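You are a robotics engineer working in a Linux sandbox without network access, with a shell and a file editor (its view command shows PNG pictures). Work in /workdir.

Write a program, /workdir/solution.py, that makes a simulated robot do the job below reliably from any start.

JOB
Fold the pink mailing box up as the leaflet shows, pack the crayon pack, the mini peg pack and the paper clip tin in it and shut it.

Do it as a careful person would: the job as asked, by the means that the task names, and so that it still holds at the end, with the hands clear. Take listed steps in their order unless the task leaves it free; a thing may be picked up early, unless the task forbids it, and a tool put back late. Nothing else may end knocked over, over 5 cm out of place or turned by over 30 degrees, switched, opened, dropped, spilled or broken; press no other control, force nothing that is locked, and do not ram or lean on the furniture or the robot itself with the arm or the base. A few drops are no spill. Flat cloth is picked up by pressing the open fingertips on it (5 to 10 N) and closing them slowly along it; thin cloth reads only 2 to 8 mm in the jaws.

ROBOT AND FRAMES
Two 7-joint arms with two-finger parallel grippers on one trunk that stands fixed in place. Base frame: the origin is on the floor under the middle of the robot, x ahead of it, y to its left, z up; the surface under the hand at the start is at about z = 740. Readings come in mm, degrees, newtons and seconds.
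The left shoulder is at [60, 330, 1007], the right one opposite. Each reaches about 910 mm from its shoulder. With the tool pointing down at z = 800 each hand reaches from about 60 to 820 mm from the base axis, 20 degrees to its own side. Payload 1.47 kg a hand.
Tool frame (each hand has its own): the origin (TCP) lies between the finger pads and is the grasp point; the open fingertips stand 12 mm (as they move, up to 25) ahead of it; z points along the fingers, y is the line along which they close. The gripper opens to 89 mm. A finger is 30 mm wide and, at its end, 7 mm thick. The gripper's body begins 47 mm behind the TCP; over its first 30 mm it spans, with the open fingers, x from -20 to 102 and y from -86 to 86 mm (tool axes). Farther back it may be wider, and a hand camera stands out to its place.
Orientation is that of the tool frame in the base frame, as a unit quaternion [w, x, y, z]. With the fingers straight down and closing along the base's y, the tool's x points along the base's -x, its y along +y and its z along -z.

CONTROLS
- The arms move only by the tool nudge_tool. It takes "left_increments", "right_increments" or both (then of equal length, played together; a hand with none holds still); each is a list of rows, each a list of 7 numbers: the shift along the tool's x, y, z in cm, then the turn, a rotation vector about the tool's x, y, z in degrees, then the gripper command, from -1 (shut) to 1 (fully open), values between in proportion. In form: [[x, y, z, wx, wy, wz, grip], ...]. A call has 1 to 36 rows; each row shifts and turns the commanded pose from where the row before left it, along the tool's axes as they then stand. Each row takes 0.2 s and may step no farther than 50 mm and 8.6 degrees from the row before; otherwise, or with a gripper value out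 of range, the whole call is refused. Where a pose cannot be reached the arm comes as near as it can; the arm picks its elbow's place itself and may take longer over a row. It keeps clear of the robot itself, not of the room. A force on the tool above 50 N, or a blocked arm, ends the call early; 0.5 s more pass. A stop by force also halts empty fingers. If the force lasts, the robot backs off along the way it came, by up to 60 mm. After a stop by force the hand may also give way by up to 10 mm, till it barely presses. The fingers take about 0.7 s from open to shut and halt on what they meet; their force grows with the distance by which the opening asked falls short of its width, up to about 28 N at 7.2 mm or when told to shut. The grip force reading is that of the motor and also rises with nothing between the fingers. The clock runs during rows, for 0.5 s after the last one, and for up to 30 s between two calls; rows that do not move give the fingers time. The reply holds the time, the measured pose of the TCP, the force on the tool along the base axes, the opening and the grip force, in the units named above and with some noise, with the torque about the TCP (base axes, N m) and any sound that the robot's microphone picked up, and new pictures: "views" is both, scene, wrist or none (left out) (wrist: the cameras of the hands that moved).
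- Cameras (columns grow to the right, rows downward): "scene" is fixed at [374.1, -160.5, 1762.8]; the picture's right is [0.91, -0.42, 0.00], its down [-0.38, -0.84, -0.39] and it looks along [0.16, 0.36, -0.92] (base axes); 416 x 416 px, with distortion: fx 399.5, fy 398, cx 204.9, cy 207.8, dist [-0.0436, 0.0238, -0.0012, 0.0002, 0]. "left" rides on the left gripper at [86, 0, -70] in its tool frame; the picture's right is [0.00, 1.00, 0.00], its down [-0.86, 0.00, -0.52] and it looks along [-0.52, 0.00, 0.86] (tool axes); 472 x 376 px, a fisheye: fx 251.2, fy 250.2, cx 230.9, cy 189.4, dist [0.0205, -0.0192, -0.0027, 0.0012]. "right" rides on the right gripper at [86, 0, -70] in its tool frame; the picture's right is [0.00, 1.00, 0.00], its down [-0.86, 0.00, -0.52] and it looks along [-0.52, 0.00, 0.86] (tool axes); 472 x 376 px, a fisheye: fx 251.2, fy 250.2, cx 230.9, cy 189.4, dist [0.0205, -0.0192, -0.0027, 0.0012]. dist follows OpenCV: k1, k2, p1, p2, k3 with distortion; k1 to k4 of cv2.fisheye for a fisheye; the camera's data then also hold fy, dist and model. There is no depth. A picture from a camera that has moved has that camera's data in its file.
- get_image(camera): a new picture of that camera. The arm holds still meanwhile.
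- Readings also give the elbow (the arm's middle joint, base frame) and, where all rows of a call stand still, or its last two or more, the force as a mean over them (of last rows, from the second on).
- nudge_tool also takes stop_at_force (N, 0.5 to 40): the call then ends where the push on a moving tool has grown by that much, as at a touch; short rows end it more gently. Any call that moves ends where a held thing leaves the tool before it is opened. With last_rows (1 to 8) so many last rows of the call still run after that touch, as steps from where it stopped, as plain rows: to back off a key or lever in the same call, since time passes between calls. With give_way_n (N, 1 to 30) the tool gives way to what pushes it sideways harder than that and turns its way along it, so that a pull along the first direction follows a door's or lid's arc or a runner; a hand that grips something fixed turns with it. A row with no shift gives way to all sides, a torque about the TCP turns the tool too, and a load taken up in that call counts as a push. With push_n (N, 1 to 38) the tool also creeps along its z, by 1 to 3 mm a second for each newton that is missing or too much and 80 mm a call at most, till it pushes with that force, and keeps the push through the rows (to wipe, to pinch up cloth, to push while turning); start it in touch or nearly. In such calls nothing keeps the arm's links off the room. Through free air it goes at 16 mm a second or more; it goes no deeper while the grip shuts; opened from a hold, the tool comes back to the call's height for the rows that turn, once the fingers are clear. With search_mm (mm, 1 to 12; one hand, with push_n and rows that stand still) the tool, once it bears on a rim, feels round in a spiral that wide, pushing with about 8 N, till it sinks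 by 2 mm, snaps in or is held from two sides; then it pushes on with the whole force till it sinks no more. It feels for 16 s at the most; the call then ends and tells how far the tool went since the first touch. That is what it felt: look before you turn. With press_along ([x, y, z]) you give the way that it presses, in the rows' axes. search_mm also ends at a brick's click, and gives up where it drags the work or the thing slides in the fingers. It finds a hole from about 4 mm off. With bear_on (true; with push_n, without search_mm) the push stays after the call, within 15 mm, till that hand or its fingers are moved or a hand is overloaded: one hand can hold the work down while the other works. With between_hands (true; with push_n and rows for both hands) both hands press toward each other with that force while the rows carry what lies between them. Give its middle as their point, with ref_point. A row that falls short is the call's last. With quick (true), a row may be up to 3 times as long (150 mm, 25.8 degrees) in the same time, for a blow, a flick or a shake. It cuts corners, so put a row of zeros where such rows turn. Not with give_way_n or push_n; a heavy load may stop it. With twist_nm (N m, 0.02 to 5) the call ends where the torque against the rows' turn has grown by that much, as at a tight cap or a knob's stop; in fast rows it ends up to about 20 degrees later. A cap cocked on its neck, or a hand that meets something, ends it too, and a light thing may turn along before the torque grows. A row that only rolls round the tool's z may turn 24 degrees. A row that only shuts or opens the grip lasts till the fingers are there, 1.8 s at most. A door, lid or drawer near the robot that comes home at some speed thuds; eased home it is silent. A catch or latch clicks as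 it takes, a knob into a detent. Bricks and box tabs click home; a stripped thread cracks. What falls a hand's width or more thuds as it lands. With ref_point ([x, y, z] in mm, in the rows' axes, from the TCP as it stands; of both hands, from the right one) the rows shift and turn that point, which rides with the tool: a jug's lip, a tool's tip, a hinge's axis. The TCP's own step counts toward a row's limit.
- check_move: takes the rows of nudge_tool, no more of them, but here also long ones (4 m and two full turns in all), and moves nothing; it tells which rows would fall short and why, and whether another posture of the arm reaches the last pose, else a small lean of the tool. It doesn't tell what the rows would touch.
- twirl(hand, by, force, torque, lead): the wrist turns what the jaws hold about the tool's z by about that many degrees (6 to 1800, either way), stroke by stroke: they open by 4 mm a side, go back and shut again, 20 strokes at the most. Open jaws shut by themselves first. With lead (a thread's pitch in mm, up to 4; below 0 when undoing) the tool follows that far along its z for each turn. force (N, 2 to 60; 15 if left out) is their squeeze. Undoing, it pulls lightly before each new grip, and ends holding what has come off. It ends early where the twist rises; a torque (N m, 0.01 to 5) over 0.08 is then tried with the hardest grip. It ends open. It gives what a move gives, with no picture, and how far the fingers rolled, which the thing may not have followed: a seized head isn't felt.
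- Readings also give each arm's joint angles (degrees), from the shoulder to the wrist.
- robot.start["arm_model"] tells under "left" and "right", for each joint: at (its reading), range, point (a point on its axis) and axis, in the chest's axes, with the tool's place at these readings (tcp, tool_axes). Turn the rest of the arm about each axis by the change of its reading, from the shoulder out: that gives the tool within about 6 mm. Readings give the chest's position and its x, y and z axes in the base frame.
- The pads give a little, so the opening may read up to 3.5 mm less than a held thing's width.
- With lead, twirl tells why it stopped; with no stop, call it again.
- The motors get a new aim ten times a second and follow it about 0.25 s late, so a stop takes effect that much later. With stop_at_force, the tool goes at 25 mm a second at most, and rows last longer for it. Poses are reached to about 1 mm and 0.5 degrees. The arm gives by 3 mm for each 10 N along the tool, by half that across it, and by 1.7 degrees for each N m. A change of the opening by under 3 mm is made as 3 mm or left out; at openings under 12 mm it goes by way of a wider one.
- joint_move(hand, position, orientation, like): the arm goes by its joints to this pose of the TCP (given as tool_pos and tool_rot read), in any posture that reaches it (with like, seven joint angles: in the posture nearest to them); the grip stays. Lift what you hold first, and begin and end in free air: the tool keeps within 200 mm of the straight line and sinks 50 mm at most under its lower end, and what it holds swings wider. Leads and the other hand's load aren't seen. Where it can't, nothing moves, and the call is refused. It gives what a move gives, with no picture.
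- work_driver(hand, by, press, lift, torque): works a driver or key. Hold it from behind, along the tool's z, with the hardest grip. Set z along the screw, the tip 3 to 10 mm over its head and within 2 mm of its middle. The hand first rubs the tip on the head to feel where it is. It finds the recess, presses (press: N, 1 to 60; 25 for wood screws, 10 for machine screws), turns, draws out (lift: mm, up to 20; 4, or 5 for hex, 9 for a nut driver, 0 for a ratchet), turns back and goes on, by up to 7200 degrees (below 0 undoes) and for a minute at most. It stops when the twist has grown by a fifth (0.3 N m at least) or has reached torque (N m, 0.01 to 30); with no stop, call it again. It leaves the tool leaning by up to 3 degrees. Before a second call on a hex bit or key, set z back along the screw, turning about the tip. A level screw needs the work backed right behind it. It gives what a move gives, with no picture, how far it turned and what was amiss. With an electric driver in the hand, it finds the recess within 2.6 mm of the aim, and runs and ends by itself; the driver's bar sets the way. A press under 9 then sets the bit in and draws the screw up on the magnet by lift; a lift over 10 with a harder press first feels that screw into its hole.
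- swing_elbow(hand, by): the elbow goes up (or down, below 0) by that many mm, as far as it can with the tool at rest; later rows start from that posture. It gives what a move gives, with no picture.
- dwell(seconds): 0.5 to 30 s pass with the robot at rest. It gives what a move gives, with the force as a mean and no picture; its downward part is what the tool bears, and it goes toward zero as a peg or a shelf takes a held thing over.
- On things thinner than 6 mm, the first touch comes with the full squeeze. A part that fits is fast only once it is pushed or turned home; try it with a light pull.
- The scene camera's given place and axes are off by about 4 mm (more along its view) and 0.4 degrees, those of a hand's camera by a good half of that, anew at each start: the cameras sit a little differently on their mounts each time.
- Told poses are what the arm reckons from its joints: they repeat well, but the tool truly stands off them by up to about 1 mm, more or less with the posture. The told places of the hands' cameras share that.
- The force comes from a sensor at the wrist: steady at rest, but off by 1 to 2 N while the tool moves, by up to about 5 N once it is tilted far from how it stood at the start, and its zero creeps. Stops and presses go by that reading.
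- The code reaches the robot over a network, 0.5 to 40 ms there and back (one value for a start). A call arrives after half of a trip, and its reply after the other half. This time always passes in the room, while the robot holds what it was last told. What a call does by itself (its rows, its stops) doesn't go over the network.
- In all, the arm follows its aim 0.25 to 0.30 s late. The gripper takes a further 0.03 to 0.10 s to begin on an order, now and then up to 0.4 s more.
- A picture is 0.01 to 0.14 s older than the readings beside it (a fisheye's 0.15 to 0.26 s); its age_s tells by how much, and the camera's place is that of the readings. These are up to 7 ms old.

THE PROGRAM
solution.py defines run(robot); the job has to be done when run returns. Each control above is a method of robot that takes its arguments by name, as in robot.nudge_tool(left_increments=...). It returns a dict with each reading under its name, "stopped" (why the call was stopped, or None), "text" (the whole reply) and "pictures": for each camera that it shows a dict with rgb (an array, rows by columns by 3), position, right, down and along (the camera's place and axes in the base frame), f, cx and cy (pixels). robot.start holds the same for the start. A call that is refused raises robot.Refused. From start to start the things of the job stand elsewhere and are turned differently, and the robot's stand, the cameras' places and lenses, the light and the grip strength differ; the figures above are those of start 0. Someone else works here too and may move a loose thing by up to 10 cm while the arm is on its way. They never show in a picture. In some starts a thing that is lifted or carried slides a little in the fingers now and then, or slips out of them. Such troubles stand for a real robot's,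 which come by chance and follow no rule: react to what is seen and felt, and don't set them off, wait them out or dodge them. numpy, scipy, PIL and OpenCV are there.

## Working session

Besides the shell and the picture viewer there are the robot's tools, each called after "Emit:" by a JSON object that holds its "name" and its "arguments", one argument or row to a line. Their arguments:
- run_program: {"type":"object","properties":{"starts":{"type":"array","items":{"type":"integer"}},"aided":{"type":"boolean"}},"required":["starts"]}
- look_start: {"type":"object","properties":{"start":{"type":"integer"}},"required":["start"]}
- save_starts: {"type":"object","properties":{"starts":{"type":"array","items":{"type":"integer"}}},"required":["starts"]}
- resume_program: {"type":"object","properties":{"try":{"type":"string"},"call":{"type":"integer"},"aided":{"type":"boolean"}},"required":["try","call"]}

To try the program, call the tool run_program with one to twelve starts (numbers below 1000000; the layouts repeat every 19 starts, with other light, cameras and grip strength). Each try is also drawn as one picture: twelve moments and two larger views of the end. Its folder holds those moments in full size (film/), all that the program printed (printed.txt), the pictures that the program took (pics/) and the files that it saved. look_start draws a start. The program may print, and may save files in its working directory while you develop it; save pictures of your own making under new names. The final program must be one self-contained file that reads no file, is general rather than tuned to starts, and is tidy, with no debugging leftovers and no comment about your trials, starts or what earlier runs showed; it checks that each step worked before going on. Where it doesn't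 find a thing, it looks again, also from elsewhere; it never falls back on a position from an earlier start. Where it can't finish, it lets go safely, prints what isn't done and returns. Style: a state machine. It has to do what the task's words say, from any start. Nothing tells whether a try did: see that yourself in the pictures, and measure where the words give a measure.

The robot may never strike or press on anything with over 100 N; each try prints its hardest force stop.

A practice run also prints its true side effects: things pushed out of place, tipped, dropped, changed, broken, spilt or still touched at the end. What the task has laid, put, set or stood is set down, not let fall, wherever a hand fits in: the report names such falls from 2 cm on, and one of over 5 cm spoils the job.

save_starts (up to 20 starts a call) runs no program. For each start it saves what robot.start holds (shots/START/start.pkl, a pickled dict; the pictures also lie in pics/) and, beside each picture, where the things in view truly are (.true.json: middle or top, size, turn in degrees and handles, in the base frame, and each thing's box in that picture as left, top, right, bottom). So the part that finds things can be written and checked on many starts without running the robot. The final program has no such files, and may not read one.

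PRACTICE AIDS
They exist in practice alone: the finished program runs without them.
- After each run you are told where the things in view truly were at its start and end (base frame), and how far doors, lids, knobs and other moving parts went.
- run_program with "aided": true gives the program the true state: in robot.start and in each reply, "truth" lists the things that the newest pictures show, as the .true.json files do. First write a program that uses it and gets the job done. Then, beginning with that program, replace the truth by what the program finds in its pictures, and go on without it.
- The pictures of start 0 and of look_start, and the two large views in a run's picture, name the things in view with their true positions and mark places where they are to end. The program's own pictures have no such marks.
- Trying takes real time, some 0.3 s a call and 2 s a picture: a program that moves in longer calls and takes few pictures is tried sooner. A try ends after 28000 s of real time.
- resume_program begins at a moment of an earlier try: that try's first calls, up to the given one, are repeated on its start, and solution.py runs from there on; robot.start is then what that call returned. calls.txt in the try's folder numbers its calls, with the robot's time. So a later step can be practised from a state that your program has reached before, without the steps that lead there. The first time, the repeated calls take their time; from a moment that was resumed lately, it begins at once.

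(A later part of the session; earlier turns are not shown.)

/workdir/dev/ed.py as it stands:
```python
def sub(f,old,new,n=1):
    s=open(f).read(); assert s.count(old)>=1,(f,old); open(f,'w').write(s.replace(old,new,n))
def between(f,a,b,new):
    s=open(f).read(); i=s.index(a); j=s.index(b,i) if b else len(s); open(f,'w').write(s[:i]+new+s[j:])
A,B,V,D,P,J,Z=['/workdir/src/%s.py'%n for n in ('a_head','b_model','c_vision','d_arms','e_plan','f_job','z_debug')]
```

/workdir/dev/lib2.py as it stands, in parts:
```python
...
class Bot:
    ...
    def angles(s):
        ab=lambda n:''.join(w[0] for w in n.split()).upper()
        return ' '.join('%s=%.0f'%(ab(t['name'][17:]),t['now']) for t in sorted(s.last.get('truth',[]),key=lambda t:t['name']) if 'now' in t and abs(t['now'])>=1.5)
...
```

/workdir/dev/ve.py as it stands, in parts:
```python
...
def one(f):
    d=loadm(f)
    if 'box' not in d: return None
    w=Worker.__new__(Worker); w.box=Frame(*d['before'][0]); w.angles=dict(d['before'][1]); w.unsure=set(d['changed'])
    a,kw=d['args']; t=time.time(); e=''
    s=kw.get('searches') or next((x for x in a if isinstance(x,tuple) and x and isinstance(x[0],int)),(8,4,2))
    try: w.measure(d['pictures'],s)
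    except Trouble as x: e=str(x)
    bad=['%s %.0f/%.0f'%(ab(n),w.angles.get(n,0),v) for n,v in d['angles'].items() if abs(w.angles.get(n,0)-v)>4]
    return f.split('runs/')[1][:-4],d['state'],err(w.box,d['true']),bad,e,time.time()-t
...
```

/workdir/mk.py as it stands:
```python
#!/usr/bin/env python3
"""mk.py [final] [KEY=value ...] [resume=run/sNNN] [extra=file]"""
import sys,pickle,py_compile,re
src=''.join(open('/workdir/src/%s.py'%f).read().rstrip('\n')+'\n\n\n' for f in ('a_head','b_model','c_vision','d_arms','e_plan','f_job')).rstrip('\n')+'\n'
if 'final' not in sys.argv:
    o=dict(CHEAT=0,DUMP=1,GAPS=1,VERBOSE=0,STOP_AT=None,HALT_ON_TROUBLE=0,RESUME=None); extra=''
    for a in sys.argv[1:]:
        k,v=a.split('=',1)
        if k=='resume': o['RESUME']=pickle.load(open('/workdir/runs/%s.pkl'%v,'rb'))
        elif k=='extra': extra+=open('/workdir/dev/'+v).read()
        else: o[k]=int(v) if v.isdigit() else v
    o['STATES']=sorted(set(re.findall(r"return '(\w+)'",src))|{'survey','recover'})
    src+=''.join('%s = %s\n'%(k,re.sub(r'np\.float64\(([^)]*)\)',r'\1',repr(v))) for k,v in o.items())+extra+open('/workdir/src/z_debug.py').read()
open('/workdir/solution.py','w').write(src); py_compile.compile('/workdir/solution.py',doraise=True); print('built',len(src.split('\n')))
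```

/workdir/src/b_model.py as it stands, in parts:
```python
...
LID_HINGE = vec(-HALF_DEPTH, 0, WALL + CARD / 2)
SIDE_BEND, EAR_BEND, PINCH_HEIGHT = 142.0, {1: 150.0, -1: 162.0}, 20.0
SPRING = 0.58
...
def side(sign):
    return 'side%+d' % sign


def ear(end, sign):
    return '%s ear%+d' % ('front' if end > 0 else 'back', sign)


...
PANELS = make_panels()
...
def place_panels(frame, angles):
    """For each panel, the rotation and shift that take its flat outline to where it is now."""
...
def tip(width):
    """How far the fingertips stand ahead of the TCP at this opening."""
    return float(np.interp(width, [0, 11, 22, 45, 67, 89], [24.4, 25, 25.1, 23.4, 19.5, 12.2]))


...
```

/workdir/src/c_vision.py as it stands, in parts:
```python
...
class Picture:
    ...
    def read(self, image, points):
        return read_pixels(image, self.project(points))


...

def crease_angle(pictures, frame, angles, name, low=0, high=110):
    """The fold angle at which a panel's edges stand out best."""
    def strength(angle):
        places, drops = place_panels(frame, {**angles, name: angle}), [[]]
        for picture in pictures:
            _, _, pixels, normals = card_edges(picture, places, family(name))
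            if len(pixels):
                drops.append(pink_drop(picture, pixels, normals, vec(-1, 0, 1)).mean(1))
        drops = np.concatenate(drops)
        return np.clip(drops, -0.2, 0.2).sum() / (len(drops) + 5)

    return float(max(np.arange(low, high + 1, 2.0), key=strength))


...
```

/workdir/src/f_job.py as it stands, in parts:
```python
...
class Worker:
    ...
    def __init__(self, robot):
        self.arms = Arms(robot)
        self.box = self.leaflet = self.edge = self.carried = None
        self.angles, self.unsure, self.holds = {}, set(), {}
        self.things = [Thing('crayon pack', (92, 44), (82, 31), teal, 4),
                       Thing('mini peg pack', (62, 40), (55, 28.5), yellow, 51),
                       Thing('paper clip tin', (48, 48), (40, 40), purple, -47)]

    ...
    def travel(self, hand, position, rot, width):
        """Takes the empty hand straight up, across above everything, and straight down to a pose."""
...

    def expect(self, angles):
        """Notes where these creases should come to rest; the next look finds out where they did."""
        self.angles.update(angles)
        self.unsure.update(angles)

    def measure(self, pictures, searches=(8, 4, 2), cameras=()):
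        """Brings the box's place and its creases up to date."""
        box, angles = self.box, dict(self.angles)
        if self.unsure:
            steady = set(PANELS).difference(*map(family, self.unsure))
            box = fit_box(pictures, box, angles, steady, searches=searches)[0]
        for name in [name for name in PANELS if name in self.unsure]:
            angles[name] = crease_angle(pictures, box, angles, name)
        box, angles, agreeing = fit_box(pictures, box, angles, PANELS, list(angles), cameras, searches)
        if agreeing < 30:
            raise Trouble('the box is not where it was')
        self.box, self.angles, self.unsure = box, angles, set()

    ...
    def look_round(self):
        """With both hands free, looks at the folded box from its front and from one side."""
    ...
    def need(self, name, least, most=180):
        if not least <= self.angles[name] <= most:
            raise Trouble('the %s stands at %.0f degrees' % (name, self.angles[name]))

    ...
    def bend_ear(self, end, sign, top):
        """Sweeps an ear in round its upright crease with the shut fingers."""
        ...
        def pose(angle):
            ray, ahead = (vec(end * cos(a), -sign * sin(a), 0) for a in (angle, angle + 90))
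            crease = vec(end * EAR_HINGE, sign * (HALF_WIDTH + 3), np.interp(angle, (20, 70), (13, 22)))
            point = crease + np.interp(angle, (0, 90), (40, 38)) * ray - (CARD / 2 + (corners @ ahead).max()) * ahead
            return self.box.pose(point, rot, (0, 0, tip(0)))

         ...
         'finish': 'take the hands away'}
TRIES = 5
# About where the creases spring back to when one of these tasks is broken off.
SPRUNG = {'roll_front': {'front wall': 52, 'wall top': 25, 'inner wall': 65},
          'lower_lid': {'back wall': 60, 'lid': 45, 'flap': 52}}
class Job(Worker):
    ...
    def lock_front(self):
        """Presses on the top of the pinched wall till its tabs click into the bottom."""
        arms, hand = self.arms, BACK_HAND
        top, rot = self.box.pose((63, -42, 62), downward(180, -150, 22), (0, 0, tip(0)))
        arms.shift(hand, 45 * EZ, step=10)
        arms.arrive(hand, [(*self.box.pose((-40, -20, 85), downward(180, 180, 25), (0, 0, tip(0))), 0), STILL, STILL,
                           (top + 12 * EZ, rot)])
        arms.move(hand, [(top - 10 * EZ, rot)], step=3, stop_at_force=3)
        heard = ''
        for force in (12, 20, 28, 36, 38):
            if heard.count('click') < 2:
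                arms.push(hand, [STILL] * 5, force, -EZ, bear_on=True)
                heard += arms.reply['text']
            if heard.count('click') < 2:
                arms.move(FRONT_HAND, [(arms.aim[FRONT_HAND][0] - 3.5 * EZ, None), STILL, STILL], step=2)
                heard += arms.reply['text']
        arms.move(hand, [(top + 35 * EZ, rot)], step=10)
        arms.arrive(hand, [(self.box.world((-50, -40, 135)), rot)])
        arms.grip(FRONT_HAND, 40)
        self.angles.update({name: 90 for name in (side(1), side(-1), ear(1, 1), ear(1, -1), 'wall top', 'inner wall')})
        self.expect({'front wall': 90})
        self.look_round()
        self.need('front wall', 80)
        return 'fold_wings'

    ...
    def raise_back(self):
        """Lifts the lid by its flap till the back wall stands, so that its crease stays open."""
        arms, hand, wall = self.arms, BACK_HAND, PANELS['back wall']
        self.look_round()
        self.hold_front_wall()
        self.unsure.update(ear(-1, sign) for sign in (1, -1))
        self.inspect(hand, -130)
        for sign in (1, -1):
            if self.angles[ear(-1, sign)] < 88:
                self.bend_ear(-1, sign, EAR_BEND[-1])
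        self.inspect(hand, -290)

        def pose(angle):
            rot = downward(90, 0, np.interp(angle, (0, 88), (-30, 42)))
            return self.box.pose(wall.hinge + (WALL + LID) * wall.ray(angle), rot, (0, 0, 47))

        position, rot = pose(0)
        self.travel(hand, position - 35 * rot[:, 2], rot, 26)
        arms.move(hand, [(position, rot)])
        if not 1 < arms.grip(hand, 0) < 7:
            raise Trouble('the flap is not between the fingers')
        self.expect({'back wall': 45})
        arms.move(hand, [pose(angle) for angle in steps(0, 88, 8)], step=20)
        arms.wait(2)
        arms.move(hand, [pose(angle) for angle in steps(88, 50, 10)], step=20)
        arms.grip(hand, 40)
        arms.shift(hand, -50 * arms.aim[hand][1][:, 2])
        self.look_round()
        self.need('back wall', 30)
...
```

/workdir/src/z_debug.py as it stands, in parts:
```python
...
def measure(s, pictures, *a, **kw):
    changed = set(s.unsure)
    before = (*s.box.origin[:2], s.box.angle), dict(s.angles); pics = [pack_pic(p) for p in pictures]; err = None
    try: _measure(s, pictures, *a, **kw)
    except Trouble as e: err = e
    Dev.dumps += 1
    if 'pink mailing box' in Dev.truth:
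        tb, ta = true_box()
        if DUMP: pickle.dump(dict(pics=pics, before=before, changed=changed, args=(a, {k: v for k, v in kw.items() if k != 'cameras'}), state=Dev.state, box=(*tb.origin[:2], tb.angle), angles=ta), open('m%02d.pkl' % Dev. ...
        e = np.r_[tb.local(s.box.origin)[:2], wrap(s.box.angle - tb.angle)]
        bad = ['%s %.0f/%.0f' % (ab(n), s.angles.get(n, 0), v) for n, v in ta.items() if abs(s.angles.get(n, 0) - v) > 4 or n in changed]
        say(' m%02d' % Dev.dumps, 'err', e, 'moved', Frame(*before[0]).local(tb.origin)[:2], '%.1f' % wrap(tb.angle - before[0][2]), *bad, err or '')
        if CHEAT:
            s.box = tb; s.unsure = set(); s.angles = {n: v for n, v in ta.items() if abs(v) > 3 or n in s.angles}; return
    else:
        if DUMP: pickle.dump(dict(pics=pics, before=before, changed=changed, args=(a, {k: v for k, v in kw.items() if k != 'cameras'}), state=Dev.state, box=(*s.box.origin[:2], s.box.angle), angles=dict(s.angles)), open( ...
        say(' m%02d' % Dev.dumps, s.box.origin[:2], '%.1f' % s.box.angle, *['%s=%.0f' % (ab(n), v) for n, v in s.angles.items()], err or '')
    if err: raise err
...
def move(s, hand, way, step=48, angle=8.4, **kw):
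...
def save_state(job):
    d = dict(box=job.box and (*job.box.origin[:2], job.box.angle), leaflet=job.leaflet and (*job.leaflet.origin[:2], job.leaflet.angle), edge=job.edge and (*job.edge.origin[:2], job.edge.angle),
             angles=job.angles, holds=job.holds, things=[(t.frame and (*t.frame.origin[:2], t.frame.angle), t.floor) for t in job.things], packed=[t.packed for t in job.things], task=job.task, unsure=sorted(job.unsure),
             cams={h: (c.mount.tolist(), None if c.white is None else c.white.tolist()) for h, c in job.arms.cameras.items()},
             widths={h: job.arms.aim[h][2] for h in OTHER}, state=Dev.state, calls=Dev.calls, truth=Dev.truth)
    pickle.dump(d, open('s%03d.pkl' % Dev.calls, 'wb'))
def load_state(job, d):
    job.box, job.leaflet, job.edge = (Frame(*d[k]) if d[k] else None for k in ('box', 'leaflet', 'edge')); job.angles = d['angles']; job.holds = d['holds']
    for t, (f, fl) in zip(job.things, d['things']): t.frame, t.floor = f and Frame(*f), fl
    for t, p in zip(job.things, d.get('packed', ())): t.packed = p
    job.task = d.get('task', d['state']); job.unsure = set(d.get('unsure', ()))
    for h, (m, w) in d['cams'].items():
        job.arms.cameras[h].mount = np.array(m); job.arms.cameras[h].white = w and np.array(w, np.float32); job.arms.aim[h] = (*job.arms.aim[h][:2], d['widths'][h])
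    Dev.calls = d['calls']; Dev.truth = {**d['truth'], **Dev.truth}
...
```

Emit:
{"name": "resume_program", "arguments": {
  "try": "049_start0",
  "call": 199,
  "aided": true
}}

```text
start 0: the program ran to its end; ended at 626 s after 112 calls; force stops 0; side effects: parcel roll is still touched; parcel flap is still touched; parcel front is still touched; picture: runs/051_start0/film.png
truly, at the start (base frame, mm): pink mailing box middle [472.0, 255.0, 741.0], turned 63.0 degrees; crayon pack middle [613.0, -31.0, 748.0], turned -136.0 degrees; pink mailing box inside top [471.0, 256.0, 743.0], turned 63.0 degrees; mini peg pack middle [613.0, 440.0, 748.0], turned -38.0 degrees; paper clip tin middle [534.0, -144.0, 748.0], turned -92.0 degrees; pink mailing box right back ear middle [441.0, 398.0, 741.0], turned to 0.0 degrees (shut 90.0, open 0.0); pink mailing box right side middle [523.0, 356.0, 741.0], turned to -0.0 degrees (shut 90.0, open 0.0); pink mailing box right lid wing middle [353.0, 429.0, 741.0], turned to 0.0 degrees (shut 90.0, open 0.0); pink mailing box back wall middle [389.0, 297.0, 741.0], turned to -0.0 degrees (shut 90.0, open 0.0); pink mailing box lid middle [310.0, 337.0, 741.0], turned to -0.0 degrees (shut 90.0, open 0.0); pink mailing box right front ear middle [606.0, 314.0, 741.0], turned to -0.0 degrees (shut 90.0, open 0.0); pink mailing box lid flap middle [236.0, 374.0, 741.0], turned to 0.0 degrees (shut 90.0, open 0.0); pink mailing box front wall middle [556.0, 213.0, 741.0], turned to -0.0 degrees (shut 90.0, open 0.0); pink mailing box left back ear middle [339.0, 196.0, 741.0], turned to 0.0 degrees (shut 90.0, open 0.0); pink mailing box left lid wing middle [262.0, 247.0, 741.0], turned to 0.0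 degrees (shut 90.0, open 0.0); pink mailing box wall top middle [582.0, 200.0, 741.0], turned to -0.0 degrees (shut 90.0, open 0.0)
truly, at the end (base frame, mm): pink mailing box middle [476.0, -57.0, 741.0], turned 1.0 degrees; crayon pack middle [680.0, -208.0, 748.0], turned -136.0 degrees; pink mailing box inside top [476.0, -55.0, 743.0], turned 1.0 degrees; mini peg pack middle [613.0, 440.0, 748.0], turned -38.0 degrees; paper clip tin middle [584.0, -280.0, 748.0], turned -92.0 degrees; pink mailing box wall top middle [477.0, -119.0, 795.0], turned to 78.9 degrees (shut 90.0, open 0.0); pink mailing box lid flap middle [472.0, 204.0, 755.0], turned to 37.0 degrees (shut 90.0, open 0.0); pink mailing box front wall middle [477.0, -123.0, 768.0], turned to 90.5 degrees (shut 90.0, open 0.0); pink mailing box inner wall middle [477.0, -116.0, 770.0], turned to 100.2 degrees (shut 90.0, open 0.0); pink mailing box right front ear middle [535.0, -118.0, 769.0], turned to 90.6 degrees (shut 90.0, open 0.0); pink mailing box left front ear middle [419.0, -120.0, 769.0], turned to 90.7 degrees (shut 90.0, open 0.0); pink mailing box lid middle [473.0, 125.0, 742.0], turned to -0.5 degrees (shut 90.0, open 0.0); pink mailing box right side middle [563.0, -55.0, 768.0], turned to 88.8 degrees (shut 90.0, open 0.0); pink mailing box left side middle [389.0, -58.0, 768.0], turned to 88.7 degrees (shut 90.0, open 0.0); pink mailing box left lid wing middle [390.0, 126.0, 761.0], turned to 86.1 degrees (shut 90.0, open 0.0); pink mailing box right lid wing middle [555.0, 129.0, 761.0], turned to 88.4 degrees (shut 90.0, open 0.0)
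truly, parts that move: pink mailing box right back ear turns from 90 (shut) to 0 (open) degrees: 0 at the start, -2.6 to 172 on the way, 101.6 at the end; pink mailing box right side turns from 90 (shut) to 0 (open) degrees: -0 at the start, -0 to 135.7 on the way, 88.8 at the end; pink mailing box right lid wing turns from 90 (shut) to 0 (open) degrees: 0 at the start, 0 to 151 on the way, 88.4 at the end; pink mailing box back wall turns from 90 (shut) to 0 (open) degrees: -0 at the start, -1.2 to 0.3 on the way, -0.1 at the end; pink mailing box lid turns from 90 (shut) to 0 (open) degrees: -0 at the start, -0.5 to 0.3 on the way, -0.5 at the end; pink mailing box right front ear turns from 90 (shut) to 0 (open) degrees: -0 at the start, -2.6 to 147.7 on the way, 90.6 at the end; pink mailing box lid flap turns from 90 (shut) to 0 (open) degrees: 0 at the start, 0 to 87.9 on the way, 37 at the end; pink mailing box front wall turns from 90 (shut) to 0 (open) degrees: -0 at the start, -0.1 to 91.3 on the way, 90.5 at the end
311 END raise_back t=625 S+=89 S-=89 FE+=91 FE-=91 BE+=102 BE-=102 W+=88 W-=86 F=37 FW=90 WT=79 IW=100
```

```bash
cd /workdir; cat runs/051_start0/log.txt | sed 's/S+=.*FE-=[0-9]*//' | awk '/== fold_wings/{s=1} /== raise_back/{s=0} !s' | cut -c1-130
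```

```text
199 == roll_front t=408  BE+=86 BE-=86 FW=46 WT=2 IW=21
200      r [176.   27.6  56.6] off 0 F [ 0.1 -1.3 -0.5] w 50.1  BE+=86 BE-=86 FW=46 WT=2 IW=21
201      r [58.  28.9 68.7] off 3 F [ 1.1 -0.5  3.4] w 56.0  BE+=86 BE-=86 FW=91 WT=16 IW=76
202      l [-47.5  -4.3  44.2] off 17 F [-0.4  1.3 -0.1] w 0.0  BE+=86 BE-=86 FW=91 WT=15 IW=78
203      l [-66.5   1.   77.8] off 1 F [-0.3  1.2  0.2] w 88.8  BE+=86 BE-=86 FW=91 WT=14 IW=79
204      l [-62.7   1.4  65. ] off 4 F [-2.2 -0.   7.1] w 62.4  BE+=90 BE-=90 FW=90 WT=13 IW=81
205      r [55.5 28.5 63.5] off 1 F [-0.6 -0.2  2.2] w 47.2  BE+=90 BE-=90 FW=90 WT=13 IW=96
206      r [54.7 28.6 60.4] off 1 F [-0.2 -1.   2.6] w 43.6  BE+=90 BE-=90 FW=90 WT=13 IW=105
207      r [55.4 28.9 57.5] off 2 F [-0.4 -0.5  2.3] w 39.6  BE+=90 BE-=90 FW=88 WT=13 IW=115
208      r [55.7 28.9 55.1] off 2 F [-0.6 -0.1  2.6] w 34.1  BE+=90 BE-=90 FW=86 WT=12 IW=125
209      r [55.6 29.1 52.5] off 2 F [-2.1  0.5  2. ] w 27.2  BE+=90 BE-=90 FW=89 WT=12 IW=134
210      r [57.6 29.1 51.2] off 3 F [-2.8  0.   4.2] w 22.8  BE+=90 BE-=90 FW=90 WT=12 IW=140
211      r [59.  29.2 50.4] off 5 F [-4.2 -1.2  6.8] w 20.4  BE+=90 BE-=90 FW=91 WT=19 IW=138
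212      r [64.7 29.3 49. ] off 4 F [-3.9  0.2  4.3] w 17.2  BE+=85 BE-=86 FW=91 WT=30 IW=134
213      r [65.8 38.7 49. ] off 7 F [ 4.3 -3.1 12.3] w 15.6  BE+=85 BE-=85 FW=91 WT=39 IW=129
214      r [67.3 38.6 47. ] off 6 F [ 5.2 -1.2  8.7] w 12.0  BE+=85 BE-=85 FW=91 WT=50 IW=125
214 == lock_front t=436  BE+=85 BE-=85 FW=91 WT=50 IW=125
215      l [-63.2  -0.  106.2] off 0 F [-0.4  1.3 -0.3] w 61.2  BE+=85 BE-=85 FW=90 WT=53 IW=123
216      l [ 56.4 -46.3  98.3] off 2 F [-0.2  1.  -0.1] w 0.0  BE+=85 BE-=85 FW=90 WT=56 IW=122
217      l [ 55.9 -46.   82.3] off 8 F [-1.1  1.2  1.1] w 0.0  BE+=85 BE-=85 FW=90 WT=57 IW=121
218      l [ 56.5 -45.8  81.4] off 1 F [-3.9 -1.9 12.3] w 0.0  BE+=85 BE-=85 FW=90 WT=58 IW=120
219      r [66.5 38.9 45.7] off 7 F [ 4.6 -3.3  6.1] w 9.6  BE+=85 BE-=85 FW=90 WT=59 IW=120
220      l [ 57.  -45.4  80.9] off 1 F [-6.8 -4.3 19.7] w 0.0  BE+=85 BE-=85 FW=90 WT=63 IW=117
221      r [67.  39.9 41.8] off 8 F [ 4.7 -1.1  4.7] w 9.6  BE+=85 BE-=85 FW=90 WT=71 IW=109
222     heard: click, click
222      l [ 57.1 -45.2  78.9] off 2 F [-9.4 -6.4 27.7] w 0.0  BE+=85 BE-=85 FW=90 WT=81 IW=99
223      l [ 53.8 -47.6 101.1] off 19 F [-0.6  1.1  0. ] w 0.0  BE+=85 BE-=85 FW=90 WT=81 IW=99
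224      l [-50.  -39.6 134.9] off 0 F [-0.4  1.2 -0.1] w 0.0  BE+=85 BE-=85 FW=90 WT=81 IW=99
225      r [65.2 37.9 39.9] off 5 F [ 0.4 -0.5 -0.1] w 40.4  BE+=85 BE-=85 FW=90 WT=80 IW=100
226      l [-383.1  -48.3  220.2] off 1 F [-0.8  0.9  0. ] w 88.8  BE+=85 BE-=85 FW=90 WT=80 IW=100
227      r [ 60.2  -0.3 169.3] off 1 F [ 0.  -0.5 -0.1] w 88.8  BE+=85 BE-=85 FW=90 WT=80 IW=100
229      r [ 20.2  69.6 169.5] off 1 F [ 0.2 -0.5 -0.1] w 88.8  BE+=85 BE-=85 FW=90 WT=80 IW=100
230  m01 err [1.1 1.4 0.3] moved [ 1.7 -0.7] -0.1 FE- 83/90 FW 104/90 WT 90/80 IW 90/100 
282 == raise_back t=565  BE+=85 BE-=85 W+=88 W-=86 F=44 FW=90 WT=79 IW=100
283      l [-377.6  -58.2  219.9] off 1 F [-0.8  0.7 -0.3] w 88.4  BE+=85 BE-=85 W+=88 W-=86 F=44 FW=90 WT=79 IW=100
284      r [-130.1   -7.3   38.5] off 23 F [ 0.2 -0.9 -0.1] w 0.0  BE+=85 BE-=85 W+=88 W-=86 F=44 FW=90 WT=79 IW=100
285      r [ 59.6   0.7 170.5] off 1 F [ 0.4 -0.4  0.1] w 88.8  BE+=85 BE-=85 W+=88 W-=86 F=44 FW=90 WT=79 IW=100
287      r [ 19.8  69.5 171.1] off 1 F [ 0.6 -0.9 -0.2] w 88.8  BE+=85 BE-=85 W+=88 W-=86 F=44 FW=90 WT=79 IW=100
288  m06 err [0.9 1.5 0.2] moved [ 5.4 -6.1] -0.4 FE- 82/90 FW 104/90 WT 90/79 IW 90/100 
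289      r [73.8  0.3 99.1] off 0 F [ 0.4 -1.2 -0.4] w 0.0  BE+=85 BE-=85 W+=88 W-=86 F=44 FW=90 WT=79 IW=100
290      r [73.2 -0.8 80.5] off 1 F [ 0.7 -1.3 -0.5] w 0.0  BE+=85 BE-=85 W+=88 W-=86 F=44 FW=90 WT=79 IW=100
291      r [73.8 -0.2 75.4] off 9 F [ 0.7 -1.1  0.6] w 0.0  BE+=85 BE-=85 W+=88 W-=86 F=44 FW=90 WT=79 IW=100
292      r [73.1 -0.2 75. ] off 1 F [ 2.5 -7.  17.9] w 0.0  BE+=85 BE-=85 W+=88 W-=86 F=44 FW=90 WT=79 IW=100
294  m07 err [1.  2.  0.1] moved [-0.9 -1.4] -0.4 FE- 83/91 FW 103/90 WT 90/79 IW 90/100 
295      l [-130.    -0.2  150.1] off 0 F [-0.8  0.7 -0.3] w 88.4  BE+=85 BE-=85 W+=88 W-=86 F=44 FW=90 WT=79 IW=100
297  m08 err [1.1 1.4 0.3] moved [-0.8 -1.6] 0.1 FE- 84/90 BE+ 82/85 BE- 83/85 FW 102/90 WT 90/79 IW 90/100 
298      l [-105.    73.2   42.3] off 1 F [-1.   1.7 -0.9] w 0.0  BE+=85 BE-=85 W+=88 W-=86 F=44 FW=90 WT=79 IW=100
299      l [-38.3  71.9  44.6] off 1 F [-4.  -2.3  2.6] w 0.0  BE+=172 BE-=85 W+=88 W-=86 F=44 FW=90 WT=79 IW=100
301      l [-103.8   70.9   43.1] off 1 F [-0.8  1.4 -0.2] w 0.0  BE+=102 BE-=85 W+=88 W-=86 F=44 FW=90 WT=79 IW=100
302      l [-105.2  -73.5   42.2] off 1 F [-0.4  1.6  0.2] w 0.0  BE+=102 BE-=85 W+=88 W-=86 F=44 FW=90 WT=79 IW=100
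303      l [-37.7 -70.   46.3] off 4 F [-2.9  4.7  1.6] w 0.0  BE+=102 BE-=172 W+=88 W-=86 F=44 FW=90 WT=79 IW=100
305      l [-103.5  -70.1   43.6] off 2 F [-0.5  1.6  0.2] w 0.0  BE+=102 BE-=102 W+=88 W-=86 F=44 FW=90 WT=79 IW=100
306      l [-289.1    0.1  151.5] off 2 F [-0.7  0.9 -0.2] w 88.8  BE+=102 BE-=102 W+=88 W-=86 F=44 FW=90 WT=79 IW=100
308  m09 err [1.6 1.1 0.5] moved [-1.3 -2.8] 2.3 FE- 85/90 BE+ 98/102 BE- 99/102 FW 102/90 WT 90/79 IW 90/100 
309      l [-283.7    0.6   72.1] off 1 F [-0.4  2.2  0.1] w 25.6  BE+=102 BE-=102 W+=88 W-=86 F=44 FW=90 WT=79 IW=100
310      l [-277.5    3.2   46. ] off 13 F [-19.6   1.8   8.1] w 27.9  BE+=102 BE-=102 W+=88 W-=86 F=21 FW=90 WT=79 IW=100
311      l [-278.5    4.    49.3] off 15 F [-21.7  -0.4  15.3] w 0.0  BE+=102 BE-=102 W+=88 W-=86 F=37 FW=90 WT=79 IW=100
311 TROUBLE raise_back the flap is not between the fingers
311 END raise_back t=625  BE+=102 BE-=102 W+=88 W-=86 F=37 FW=90 WT=79 IW=100
```

```bash
cd /workdir; python3 - <<'EOF'
exec(open('/workdir/dev/ed.py').read())
sub(B,"{1: 150.0, -1: 162.0}","{1: 150.0, -1: 160.0}")
sub(J,"self.bend_ear(-1, sign, EAR_BEND[-1])","self.bend_ear(-1, sign, 148)")
sub(J,"if self.angles[ear(-1, sign)] < 88:","if self.angles[ear(-1, sign)] < 87:")
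sub(J,"""        position, rot = pose(0)
        self.travel(hand, position - 35 * rot[:, 2], rot, 26)
        arms.move(hand, [(position, rot)])
""","""        position, rot = pose(0)
        edge = self.middle_of_edge('flap') - tip(26) * rot[:, 2]
        self.travel(hand, edge - 15 * rot[:, 2], rot, 26)
        arms.move(hand, [(edge + 6 * rot[:, 2], rot), (position, rot)], step=8)
""")
sub(J,"""    def expect(self""","""    def middle_of_edge(self, name):
        (rot, shift), panel = place_panels(self.box, self.angles)[name], PANELS[name]
        return rot @ (panel.hinge + panel.reach * panel.out) + shift

    def expect(self""")
sub(J,"self.angles, self.unsure, self.holds = {}, set(), {}","self.angles, self.unsure, self.locked, self.holds = {}, set(), set(), {}")
sub(J,"PANELS, list(angles), cameras","PANELS, sorted(set(angles) - self.locked), cameras")
sub(J,"crease_angle(pictures, box, angles, name)","crease_angle(pictures, box, angles, name, 110 if 'ear' in name or 'wing' in name else 92)")
sub(V,"name, low=0, high=110)","name, most)")
sub(V,"np.arange(low, high + 1, 2.0)","np.arange(0, most + 1, 2.0)")
between(J,"        self.angles.update({name: 90 for name in (side(1)","        return 'fold_wings'","""        self.angles.update(LOCKED)
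        self.expect({'front wall': 90})
        self.look_round()
        self.need('front wall', 75)
        self.angles.update(LOCKED)
        self.locked = set(LOCKED)
""")
sub(J,"TRIES = 5\n","""TRIES = 5
LOCKED = {side(1): 89, side(-1): 89, ear(1, 1): 90, ear(1, -1): 90, 'front wall': 90, 'wall top': 82, 'inner wall': 98}
""")
sub(Z,"unsure=sorted(job.unsure),","unsure=sorted(job.unsure), locked=sorted(job.locked),")
sub(Z,"job.unsure = set(d.get('unsure', ()))","job.unsure = set(d.get('unsure', ())); job.locked = set(d.get('locked', ()))")
sub(Z,"pics=pics, before=before,","pics=pics, locked=set(s.locked), before=before,",2)
sub('/workdir/dev/ve.py',"w.unsure=set(d['changed'])","w.unsure=set(d['changed']); w.locked=d.get('locked',set())")
EOF
./mk.py HALT_ON_TROUBLE=1
```

```text
built 1746
```

Emit:
{"name": "run_program", "arguments": {
  "starts": [7,17,2],
  "aided": true
}}

```text
start 7: the program crashed; ended at 66 s after 26 calls; force stops 0; side effects: none; picture: runs/052_start7/film.png
truly, at the start (base frame, mm): pink mailing box middle [611.0, 41.0, 741.0], turned 101.0 degrees; crayon pack middle [851.0, -145.0, 748.0], turned -114.0 degrees; pink mailing box inside top [610.0, 41.0, 743.0], turned 101.0 degrees; mini peg pack middle [691.0, 369.0, 748.0], turned -127.0 degrees; paper clip tin middle [720.0, -217.0, 748.0], turned -105.0 degrees; pink mailing box right back ear middle [499.0, 134.0, 741.0], turned to 0.0 degrees (shut 90.0, open 0.0); pink mailing box right side middle [589.0, 152.0, 741.0], turned to -0.0 degrees (shut 90.0, open 0.0); pink mailing box left lid wing middle [450.0, -94.0, 741.0], turned to 0.0 degrees (shut 90.0, open 0.0); pink mailing box right lid wing middle [411.0, 105.0, 741.0], turned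 to 0.0 degrees (shut 90.0, open 0.0); pink mailing box left back ear middle [542.0, -87.0, 741.0], turned to 0.0 degrees (shut 90.0, open 0.0); pink mailing box lid middle [433.0, 6.0, 741.0], turned to -0.0 degrees (shut 90.0, open 0.0); pink mailing box lid flap middle [352.0, -10.0, 741.0], turned to 0.0 degrees (shut 90.0, open 0.0); pink mailing box right front ear middle [680.0, 170.0, 741.0], turned to -0.0 degrees (shut 90.0, open 0.0); pink mailing box back wall middle [520.0, 23.0, 741.0], turned to -0.0 degrees (shut 90.0, open 0.0); pink mailing box left side middle [633.0, -70.0, 741.0], turned to -0.0 degrees (shut 90.0, open 0.0); pink mailing box front wall middle [703.0, 59.0, 741.0], turned to -0.0 degrees (shut 90.0, open 0.0)
truly, at the end (base frame, mm): pink mailing box middle [611.0, 41.0, 741.0], turned 101.0 degrees; crayon pack middle [851.0, -145.0, 748.0], turned -114.0 degrees; pink mailing box inside top [610.0, 41.0, 743.0], turned 101.0 degrees; paper clip tin middle [720.0, -217.0, 748.0], turned -105.0 degrees; pink mailing box back wall middle [520.0, 23.0, 741.0], turned to -0.0 degrees (shut 90.0, open 0.0); pink mailing box right side middle [589.0, 152.0, 741.0], turned to -0.0 degrees (shut 90.0, open 0.0); pink mailing box right back ear middle [499.0, 134.0, 741.0], turned to 0.0 degrees (shut 90.0, open 0.0); pink mailing box front wall middle [703.0, 59.0, 741.0], turned to -0.0 degrees (shut 90.0, open 0.0); pink mailing box left side middle [633.0, -70.0, 741.0], turned to -0.0 degrees (shut 90.0, open 0.0); pink mailing box left back ear middle [542.0, -87.0, 741.0], turned to 0.0 degrees (shut 90.0, open 0.0); pink mailing box lid middle [433.0, 6.0, 741.0], turned to -0.0 degrees (shut 90.0, open 0.0); pink mailing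 box wall top middle [732.0, 65.0, 741.0], turned to -0.0 degrees (shut 90.0, open 0.0); pink mailing box right front ear middle [680.0, 170.0, 741.0], turned to -0.0 degrees (shut 90.0, open 0.0); pink mailing box left front ear middle [724.0, -52.0, 741.0], turned to -0.0 degrees (shut 90.0, open 0.0); pink mailing box right lid wing middle [411.0, 105.0, 741.0], turned to 0.0 degrees (shut 90.0, open 0.0); pink mailing box inner wall middle [761.0, 71.0, 741.0], turned to -0.0 degrees (shut 90.0, open 0.0)
truly, parts that move: pink mailing box right back ear turns from 90 (shut) to 0 (open) degrees: 0 at the start, 0 to 0 on the way, 0 at the end; pink mailing box right side turns from 90 (shut) to 0 (open) degrees: -0 at the start, -0 to -0 on the way, -0 at the end; pink mailing box left lid wing turns from 90 (shut) to 0 (open) degrees: 0 at the start, 0 to 0 on the way, 0 at the end; pink mailing box right lid wing turns from 90 (shut) to 0 (open) degrees: 0 at the start, 0 to 0 on the way, 0 at the end; pink mailing box left back ear turns from 90 (shut) to 0 (open) degrees: 0 at the start, 0 to 0 on the way, 0 at the end; pink mailing box lid turns from 90 (shut) to 0 (open) degrees: -0 at the start, -0 to -0 on the way, -0 at the end; pink mailing box lid flap turns from 90 (shut) to 0 (open) degrees: 0 at the start, 0 to 0 on the way, 0 at the end; pink mailing box right front ear turns from 90 (shut) to 0 (open) degrees: -0 at the start, -0 to -0 on the way, -0 at the end
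Traceback (most recent call last):
  File "solution.py", line 1743, in run
    try: _run(Spy(robot))
         ~~~~^^^^^^^^^^^^
  File "solution.py", line 1589, in run
    state = getattr(job, state)()
  File "solution.py", line 1734, in g
    try: return f(s)
                ~^^^
  File "solution.py", line 1237, in calibrate
    self.measure(pictures, (12, 6, 3, 2), list(self.arms.cameras.values()))
    ~~~~~~~~~~~~^^^^^^^^^^^^^^^^^^^^^^^^^^^^^^^^^^^^^^^^^^^^^^^^^^^^^^^^^^^
  File "solution.py", line 1667, in measure
    if DUMP: pickle.dump(dict(pics=pics, locked=set(s.locked), before=before, changed=changed, args=(a, {k: v for k, v in kw.items() if k != 'cameras'}), state=Dev.state, box=(*tb.origin[:2], tb.angle), angles=ta), open('m%02d.pkl' % Dev.dumps, 'wb'))
             ~~~~~~~~~~~^^^^^^^^^^^^^^^^^^^^^^^^^^^^^^^^^^^^^^^^^^^^^^^^^^^^^^^^^^^^^^^^^^^^^^^^^^^^^^^^^^^^^^^^^^^^^^^^^^^^^^^^^^^^^^^^^^^^^^^^^^^^^^^^^^^^^^^^^^^^^^^^^^^^^^^^^^^^^^^^^^^^^^^^^^^^^^^^^^^^^^^^^^^^^^^^^^^^^^^^^^^^^^^^^^^^^^^^^^^^^^^^^^^
_pickle.PicklingError: Can't pickle <class '<run_path>.Camera'>: import of module '<run_path>' failed

start 17: the program crashed; ended at 66 s after 26 calls; force stops 0; side effects: none; picture: runs/052_start17/film.png
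truly, at the start (base frame, mm): pink mailing box middle [595.0, 8.0, 741.0], turned 4.0 degrees; crayon pack middle [551.0, -288.0, 748.0], turned -48.0 degrees; pink mailing box inside top [595.0, 10.0, 743.0], turned 4.0 degrees; mini peg pack middle [603.0, 374.0, 748.0], turned -173.0 degrees; paper clip tin middle [866.0, -221.0, 748.0], turned 48.0 degrees; pink mailing box left lid wing middle [481.0, 185.0, 741.0], turned to 0.0 degrees (shut 90.0, open 0.0); pink mailing box left back ear middle [476.0, 93.0, 741.0], turned to 0.0 degrees (shut 90.0, open 0.0); pink mailing box lid middle [582.0, 189.0, 741.0], turned to -0.0 degrees (shut 90.0, open 0.0); pink mailing box lid flap middle [577.0, 272.0, 741.0], turned to 0.0 degrees (shut 90.0, open 0.0); pink mailing box back wall middle [589.0, 101.0, 741.0], turned to -0.0 degrees (shut 90.0, open 0.0); pink mailing box left side middle [482.0, 0.0, 741.0], turned to -0.0 degrees (shut 90.0, open 0.0); pink mailing box left front ear middle [489.0, -92.0, 741.0], turned to -0.0 degrees (shut 90.0, open 0.0); pink mailing box right lid wing middle [684.0, 199.0, 741.0], turned to 0.0 degrees (shut 90.0, open 0.0); pink mailing box inner wall middle [606.0, -144.0, 741.0], turned to -0.0 degrees (shut 90.0, open 0.0); pink mailing box right back ear middle [701.0, 108.0, 741.0], turned to 0.0 degrees (shut 90.0, open 0.0); pink mailing box wall top middle [604.0, -115.0, 741.0], turned to -0.0 degrees (shut 90.0, open 0.0)
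truly, at the end (base frame, mm): pink mailing box middle [595.0, 8.0, 741.0], turned 4.0 degrees; crayon pack middle [551.0, -288.0, 748.0], turned -48.0 degrees; pink mailing box inside top [595.0, 10.0, 743.0], turned 4.0 degrees; mini peg pack middle [603.0, 374.0, 748.0], turned -173.0 degrees; paper clip tin middle [866.0, -221.0, 748.0], turned 48.0 degrees; pink mailing box back wall middle [589.0, 101.0, 741.0], turned to -0.0 degrees (shut 90.0, open 0.0); pink mailing box left side middle [482.0, 0.0, 741.0], turned to -0.0 degrees (shut 90.0, open 0.0); pink mailing box left back ear middle [476.0, 93.0, 741.0], turned to 0.0 degrees (shut 90.0, open 0.0); pink mailing box front wall middle [602.0, -85.0, 741.0], turned to -0.0 degrees (shut 90.0, open 0.0); pink mailing box right side middle [708.0, 16.0, 741.0], turned to -0.0 degrees (shut 90.0, open 0.0); pink mailing box right back ear middle [701.0, 108.0, 741.0], turned to 0.0 degrees (shut 90.0, open 0.0); pink mailing box lid middle [582.0, 189.0, 741.0], turned to -0.0 degrees (shut 90.0, open 0.0); pink mailing box wall top middle [604.0, -115.0, 741.0], turned to -0.0 degrees (shut 90.0, open 0.0); pink mailing box left front ear middle [489.0, -92.0, 741.0], turned to -0.0 degrees (shut 90.0, open 0.0); pink mailing box left lid wing middle [481.0, 185.0, 741.0], turned to 0.0 degrees (shut 90.0, open 0.0); pink mailing box right front ear middle [714.0, -76.0, 741.0], turned to -0.0 degrees (shut 90.0, open 0.0)
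truly, parts that move: pink mailing box left lid wing turns from 90 (shut) to 0 (open) degrees: 0 at the start, 0 to 0 on the way, 0 at the end; pink mailing box left back ear turns from 90 (shut) to 0 (open) degrees: 0 at the start, 0 to 0 on the way, 0 at the end; pink mailing box lid turns from 90 (shut) to 0 (open) degrees: -0 at the start, -0 to -0 on the way, -0 at the end; pink mailing box lid flap turns from 90 (shut) to 0 (open) degrees: 0 at the start, 0 to 0 on the way, 0 at the end; pink mailing box back wall turns from 90 (shut) to 0 (open) degrees: -0 at the start, -0 to -0 on the way, -0 at the end; pink mailing box left side turns from 90 (shut) to 0 (open) degrees: -0 at the start, -0 to -0 on the way, -0 at the end; pink mailing box left front ear turns from 90 (shut) to 0 (open) degrees: -0 at the start, -0 to -0 on the way, -0 at the end; pink mailing box right lid wing turns from 90 (shut) to 0 (open) degrees: 0 at the start, 0 to 0 on the way, 0 at the end
Traceback (most recent call last):
  File "solution.py", line 1743, in run
    try: _run(Spy(robot))
         ~~~~^^^^^^^^^^^^
  File "solution.py", line 1589, in run
    state = getattr(job, state)()
  File "solution.py", line 1734, in g
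    try: return f(s)
                ~^^^
  File "solution.py", line 1237, in calibrate
    self.measure(pictures, (12, 6, 3, 2), list(self.arms.cameras.values()))
    ~~~~~~~~~~~~^^^^^^^^^^^^^^^^^^^^^^^^^^^^^^^^^^^^^^^^^^^^^^^^^^^^^^^^^^^
  File "solution.py", line 1667, in measure
    if DUMP: pickle.dump(dict(pics=pics, locked=set(s.locked), before=before, changed=changed, args=(a, {k: v for k, v in kw.items() if k != 'cameras'}), state=Dev.state, box=(*tb.origin[:2], tb.angle), angles=ta), open('m%02d.pkl' % Dev.dumps, 'wb'))
             ~~~~~~~~~~~^^^^^^^^^^^^^^^^^^^^^^^^^^^^^^^^^^^^^^^^^^^^^^^^^^^^^^^^^^^^^^^^^^^^^^^^^^^^^^^^^^^^^^^^^^^^^^^^^^^^^^^^^^^^^^^^^^^^^^^^^^^^^^^^^^^^^^^^^^^^^^^^^^^^^^^^^^^^^^^^^^^^^^^^^^^^^^^^^^^^^^^^^^^^^^^^^^^^^^^^^^^^^^^^^^^^^^^^^^^^^^^^^^^
_pickle.PicklingError: Can't pickle <class '<run_path>.Camera'>: import of module '<run_path>' failed

start 2: the program crashed; ended at 67 s after 26 calls; force stops 0; side effects: none; picture: runs/052_start2/film.png
truly, at the start (base frame, mm): pink mailing box middle [573.0, 132.0, 741.0], turned 7.0 degrees; crayon pack middle [728.0, -230.0, 748.0], turned -30.0 degrees; pink mailing box inside top [573.0, 134.0, 743.0], turned 7.0 degrees; mini peg pack middle [802.0, 112.0, 748.0], turned 176.0 degrees; paper clip tin middle [769.0, -43.0, 748.0], turned 158.0 degrees; pink mailing box left back ear middle [449.0, 210.0, 741.0], turned to 0.0 degrees (shut 90.0, open 0.0); pink mailing box left side middle [461.0, 118.0, 741.0], turned to -0.0 degrees (shut 90.0, open 0.0); pink mailing box left front ear middle [472.0, 26.0, 741.0], turned to -0.0 degrees (shut 90.0, open 0.0); pink mailing box left lid wing middle [449.0, 303.0, 741.0], turned to 0.0 degrees (shut 90.0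, open 0.0); pink mailing box back wall middle [561.0, 225.0, 741.0], turned to -0.0 degrees (shut 90.0, open 0.0); pink mailing box inner wall middle [592.0, -19.0, 741.0], turned to -0.0 degrees (shut 90.0, open 0.0); pink mailing box wall top middle [588.0, 10.0, 741.0], turned to -0.0 degrees (shut 90.0, open 0.0); pink mailing box front wall middle [584.0, 40.0, 741.0], turned to -0.0 degrees (shut 90.0, open 0.0); pink mailing box lid middle [550.0, 312.0, 741.0], turned to -0.0 degrees (shut 90.0, open 0.0); pink mailing box right back ear middle [674.0, 238.0, 741.0], turned to 0.0 degrees (shut 90.0, open 0.0); pink mailing box right side middle [685.0, 146.0, 741.0], turned to -0.0 degrees (shut 90.0, open 0.0)
truly, at the end (base frame, mm): pink mailing box middle [573.0, 132.0, 741.0], turned 7.0 degrees; crayon pack middle [728.0, -230.0, 748.0], turned -30.0 degrees; pink mailing box inside top [573.0, 134.0, 743.0], turned 7.0 degrees; mini peg pack middle [802.0, 112.0, 748.0], turned 176.0 degrees; paper clip tin middle [769.0, -43.0, 748.0], turned 158.0 degrees; pink mailing box back wall middle [561.0, 225.0, 741.0], turned to -0.0 degrees (shut 90.0, open 0.0); pink mailing box left side middle [461.0, 118.0, 741.0], turned to -0.0 degrees (shut 90.0, open 0.0); pink mailing box right side middle [685.0, 146.0, 741.0], turned to -0.0 degrees (shut 90.0, open 0.0); pink mailing box front wall middle [584.0, 40.0, 741.0], turned to -0.0 degrees (shut 90.0, open 0.0); pink mailing box left back ear middle [449.0, 210.0, 741.0], turned to 0.0 degrees (shut 90.0, open 0.0); pink mailing box right back ear middle [674.0, 238.0, 741.0], turned to 0.0 degrees (shut 90.0, open 0.0); pink mailing box lid middle [550.0, 312.0, 741.0], turned to -0.0 degrees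 (shut 90.0, open 0.0); pink mailing box wall top middle [588.0, 10.0, 741.0], turned to -0.0 degrees (shut 90.0, open 0.0); pink mailing box left front ear middle [472.0, 26.0, 741.0], turned to -0.0 degrees (shut 90.0, open 0.0); pink mailing box right front ear middle [696.0, 54.0, 741.0], turned to -0.0 degrees (shut 90.0, open 0.0); pink mailing box left lid wing middle [449.0, 303.0, 741.0], turned to 0.0 degrees (shut 90.0, open 0.0)
truly, parts that move: pink mailing box left back ear turns from 90 (shut) to 0 (open) degrees: 0 at the start, 0 to 0 on the way, 0 at the end; pink mailing box left side turns from 90 (shut) to 0 (open) degrees: -0 at the start, -0 to -0 on the way, -0 at the end; pink mailing box left front ear turns from 90 (shut) to 0 (open) degrees: -0 at the start, -0 to -0 on the way, -0 at the end; pink mailing box left lid wing turns from 90 (shut) to 0 (open) degrees: 0 at the start, 0 to 0 on the way, 0 at the end; pink mailing box back wall turns from 90 (shut) to 0 (open) degrees: -0 at the start, -0 to -0 on the way, -0 at the end; pink mailing box inner wall turns from 90 (shut) to 0 (open) degrees: -0 at the start, -0 to -0 on the way, -0 at the end; pink mailing box wall top turns from 90 (shut) to 0 (open) degrees: -0 at the start, -0 to -0 on the way, -0 at the end; pink mailing box front wall turns from 90 (shut) to 0 (open) degrees: -0 at the start, -0 to -0 on the way, -0 at the end
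Traceback (most recent call last):
  File "solution.py", line 1743, in run
    try: _run(Spy(robot))
         ~~~~^^^^^^^^^^^^
  File "solution.py", line 1589, in run
    state = getattr(job, state)()
  File "solution.py", line 1734, in g
    try: return f(s)
                ~^^^
  File "solution.py", line 1237, in calibrate
    self.measure(pictures, (12, 6, 3, 2), list(self.arms.cameras.values()))
    ~~~~~~~~~~~~^^^^^^^^^^^^^^^^^^^^^^^^^^^^^^^^^^^^^^^^^^^^^^^^^^^^^^^^^^^
  File "solution.py", line 1667, in measure
    if DUMP: pickle.dump(dict(pics=pics, locked=set(s.locked), before=before, changed=changed, args=(a, {k: v for k, v in kw.items() if k != 'cameras'}), state=Dev.state, box=(*tb.origin[:2], tb.angle), angles=ta), open('m%02d.pkl' % Dev.dumps, 'wb'))
             ~~~~~~~~~~~^^^^^^^^^^^^^^^^^^^^^^^^^^^^^^^^^^^^^^^^^^^^^^^^^^^^^^^^^^^^^^^^^^^^^^^^^^^^^^^^^^^^^^^^^^^^^^^^^^^^^^^^^^^^^^^^^^^^^^^^^^^^^^^^^^^^^^^^^^^^^^^^^^^^^^^^^^^^^^^^^^^^^^^^^^^^^^^^^^^^^^^^^^^^^^^^^^^^^^^^^^^^^^^^^^^^^^^^^^^^^^^^^^^
_pickle.PicklingError: Can't pickle <class '<run_path>.Camera'>: import of module '<run_path>' failed
```

```bash
cd /workdir; sed -i 's/args=(a, {k/args=(a[:1], {k/g' src/z_debug.py; cat > dev/lg.sh <<'EOF'
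#!/bin/bash
# short log: lg.sh RUN [from-state]
for d in /workdir/runs/$1*; do echo "## ${d##*/}"; sed -n "/== ${2:-survey}/,\$p" $d/log.txt | grep -v 'left the tool' | sed -E 's/(== [a-z_]+ t=[0-9]+).*/\1/; s/ moved \[[^]]*\] [-0-9.]+//; s/ +/ /g' | cut -c1-130; done
EOF
chmod +x dev/lg.sh; ./mk.py HALT_ON_TROUBLE=1
```

```text
built 1746
```

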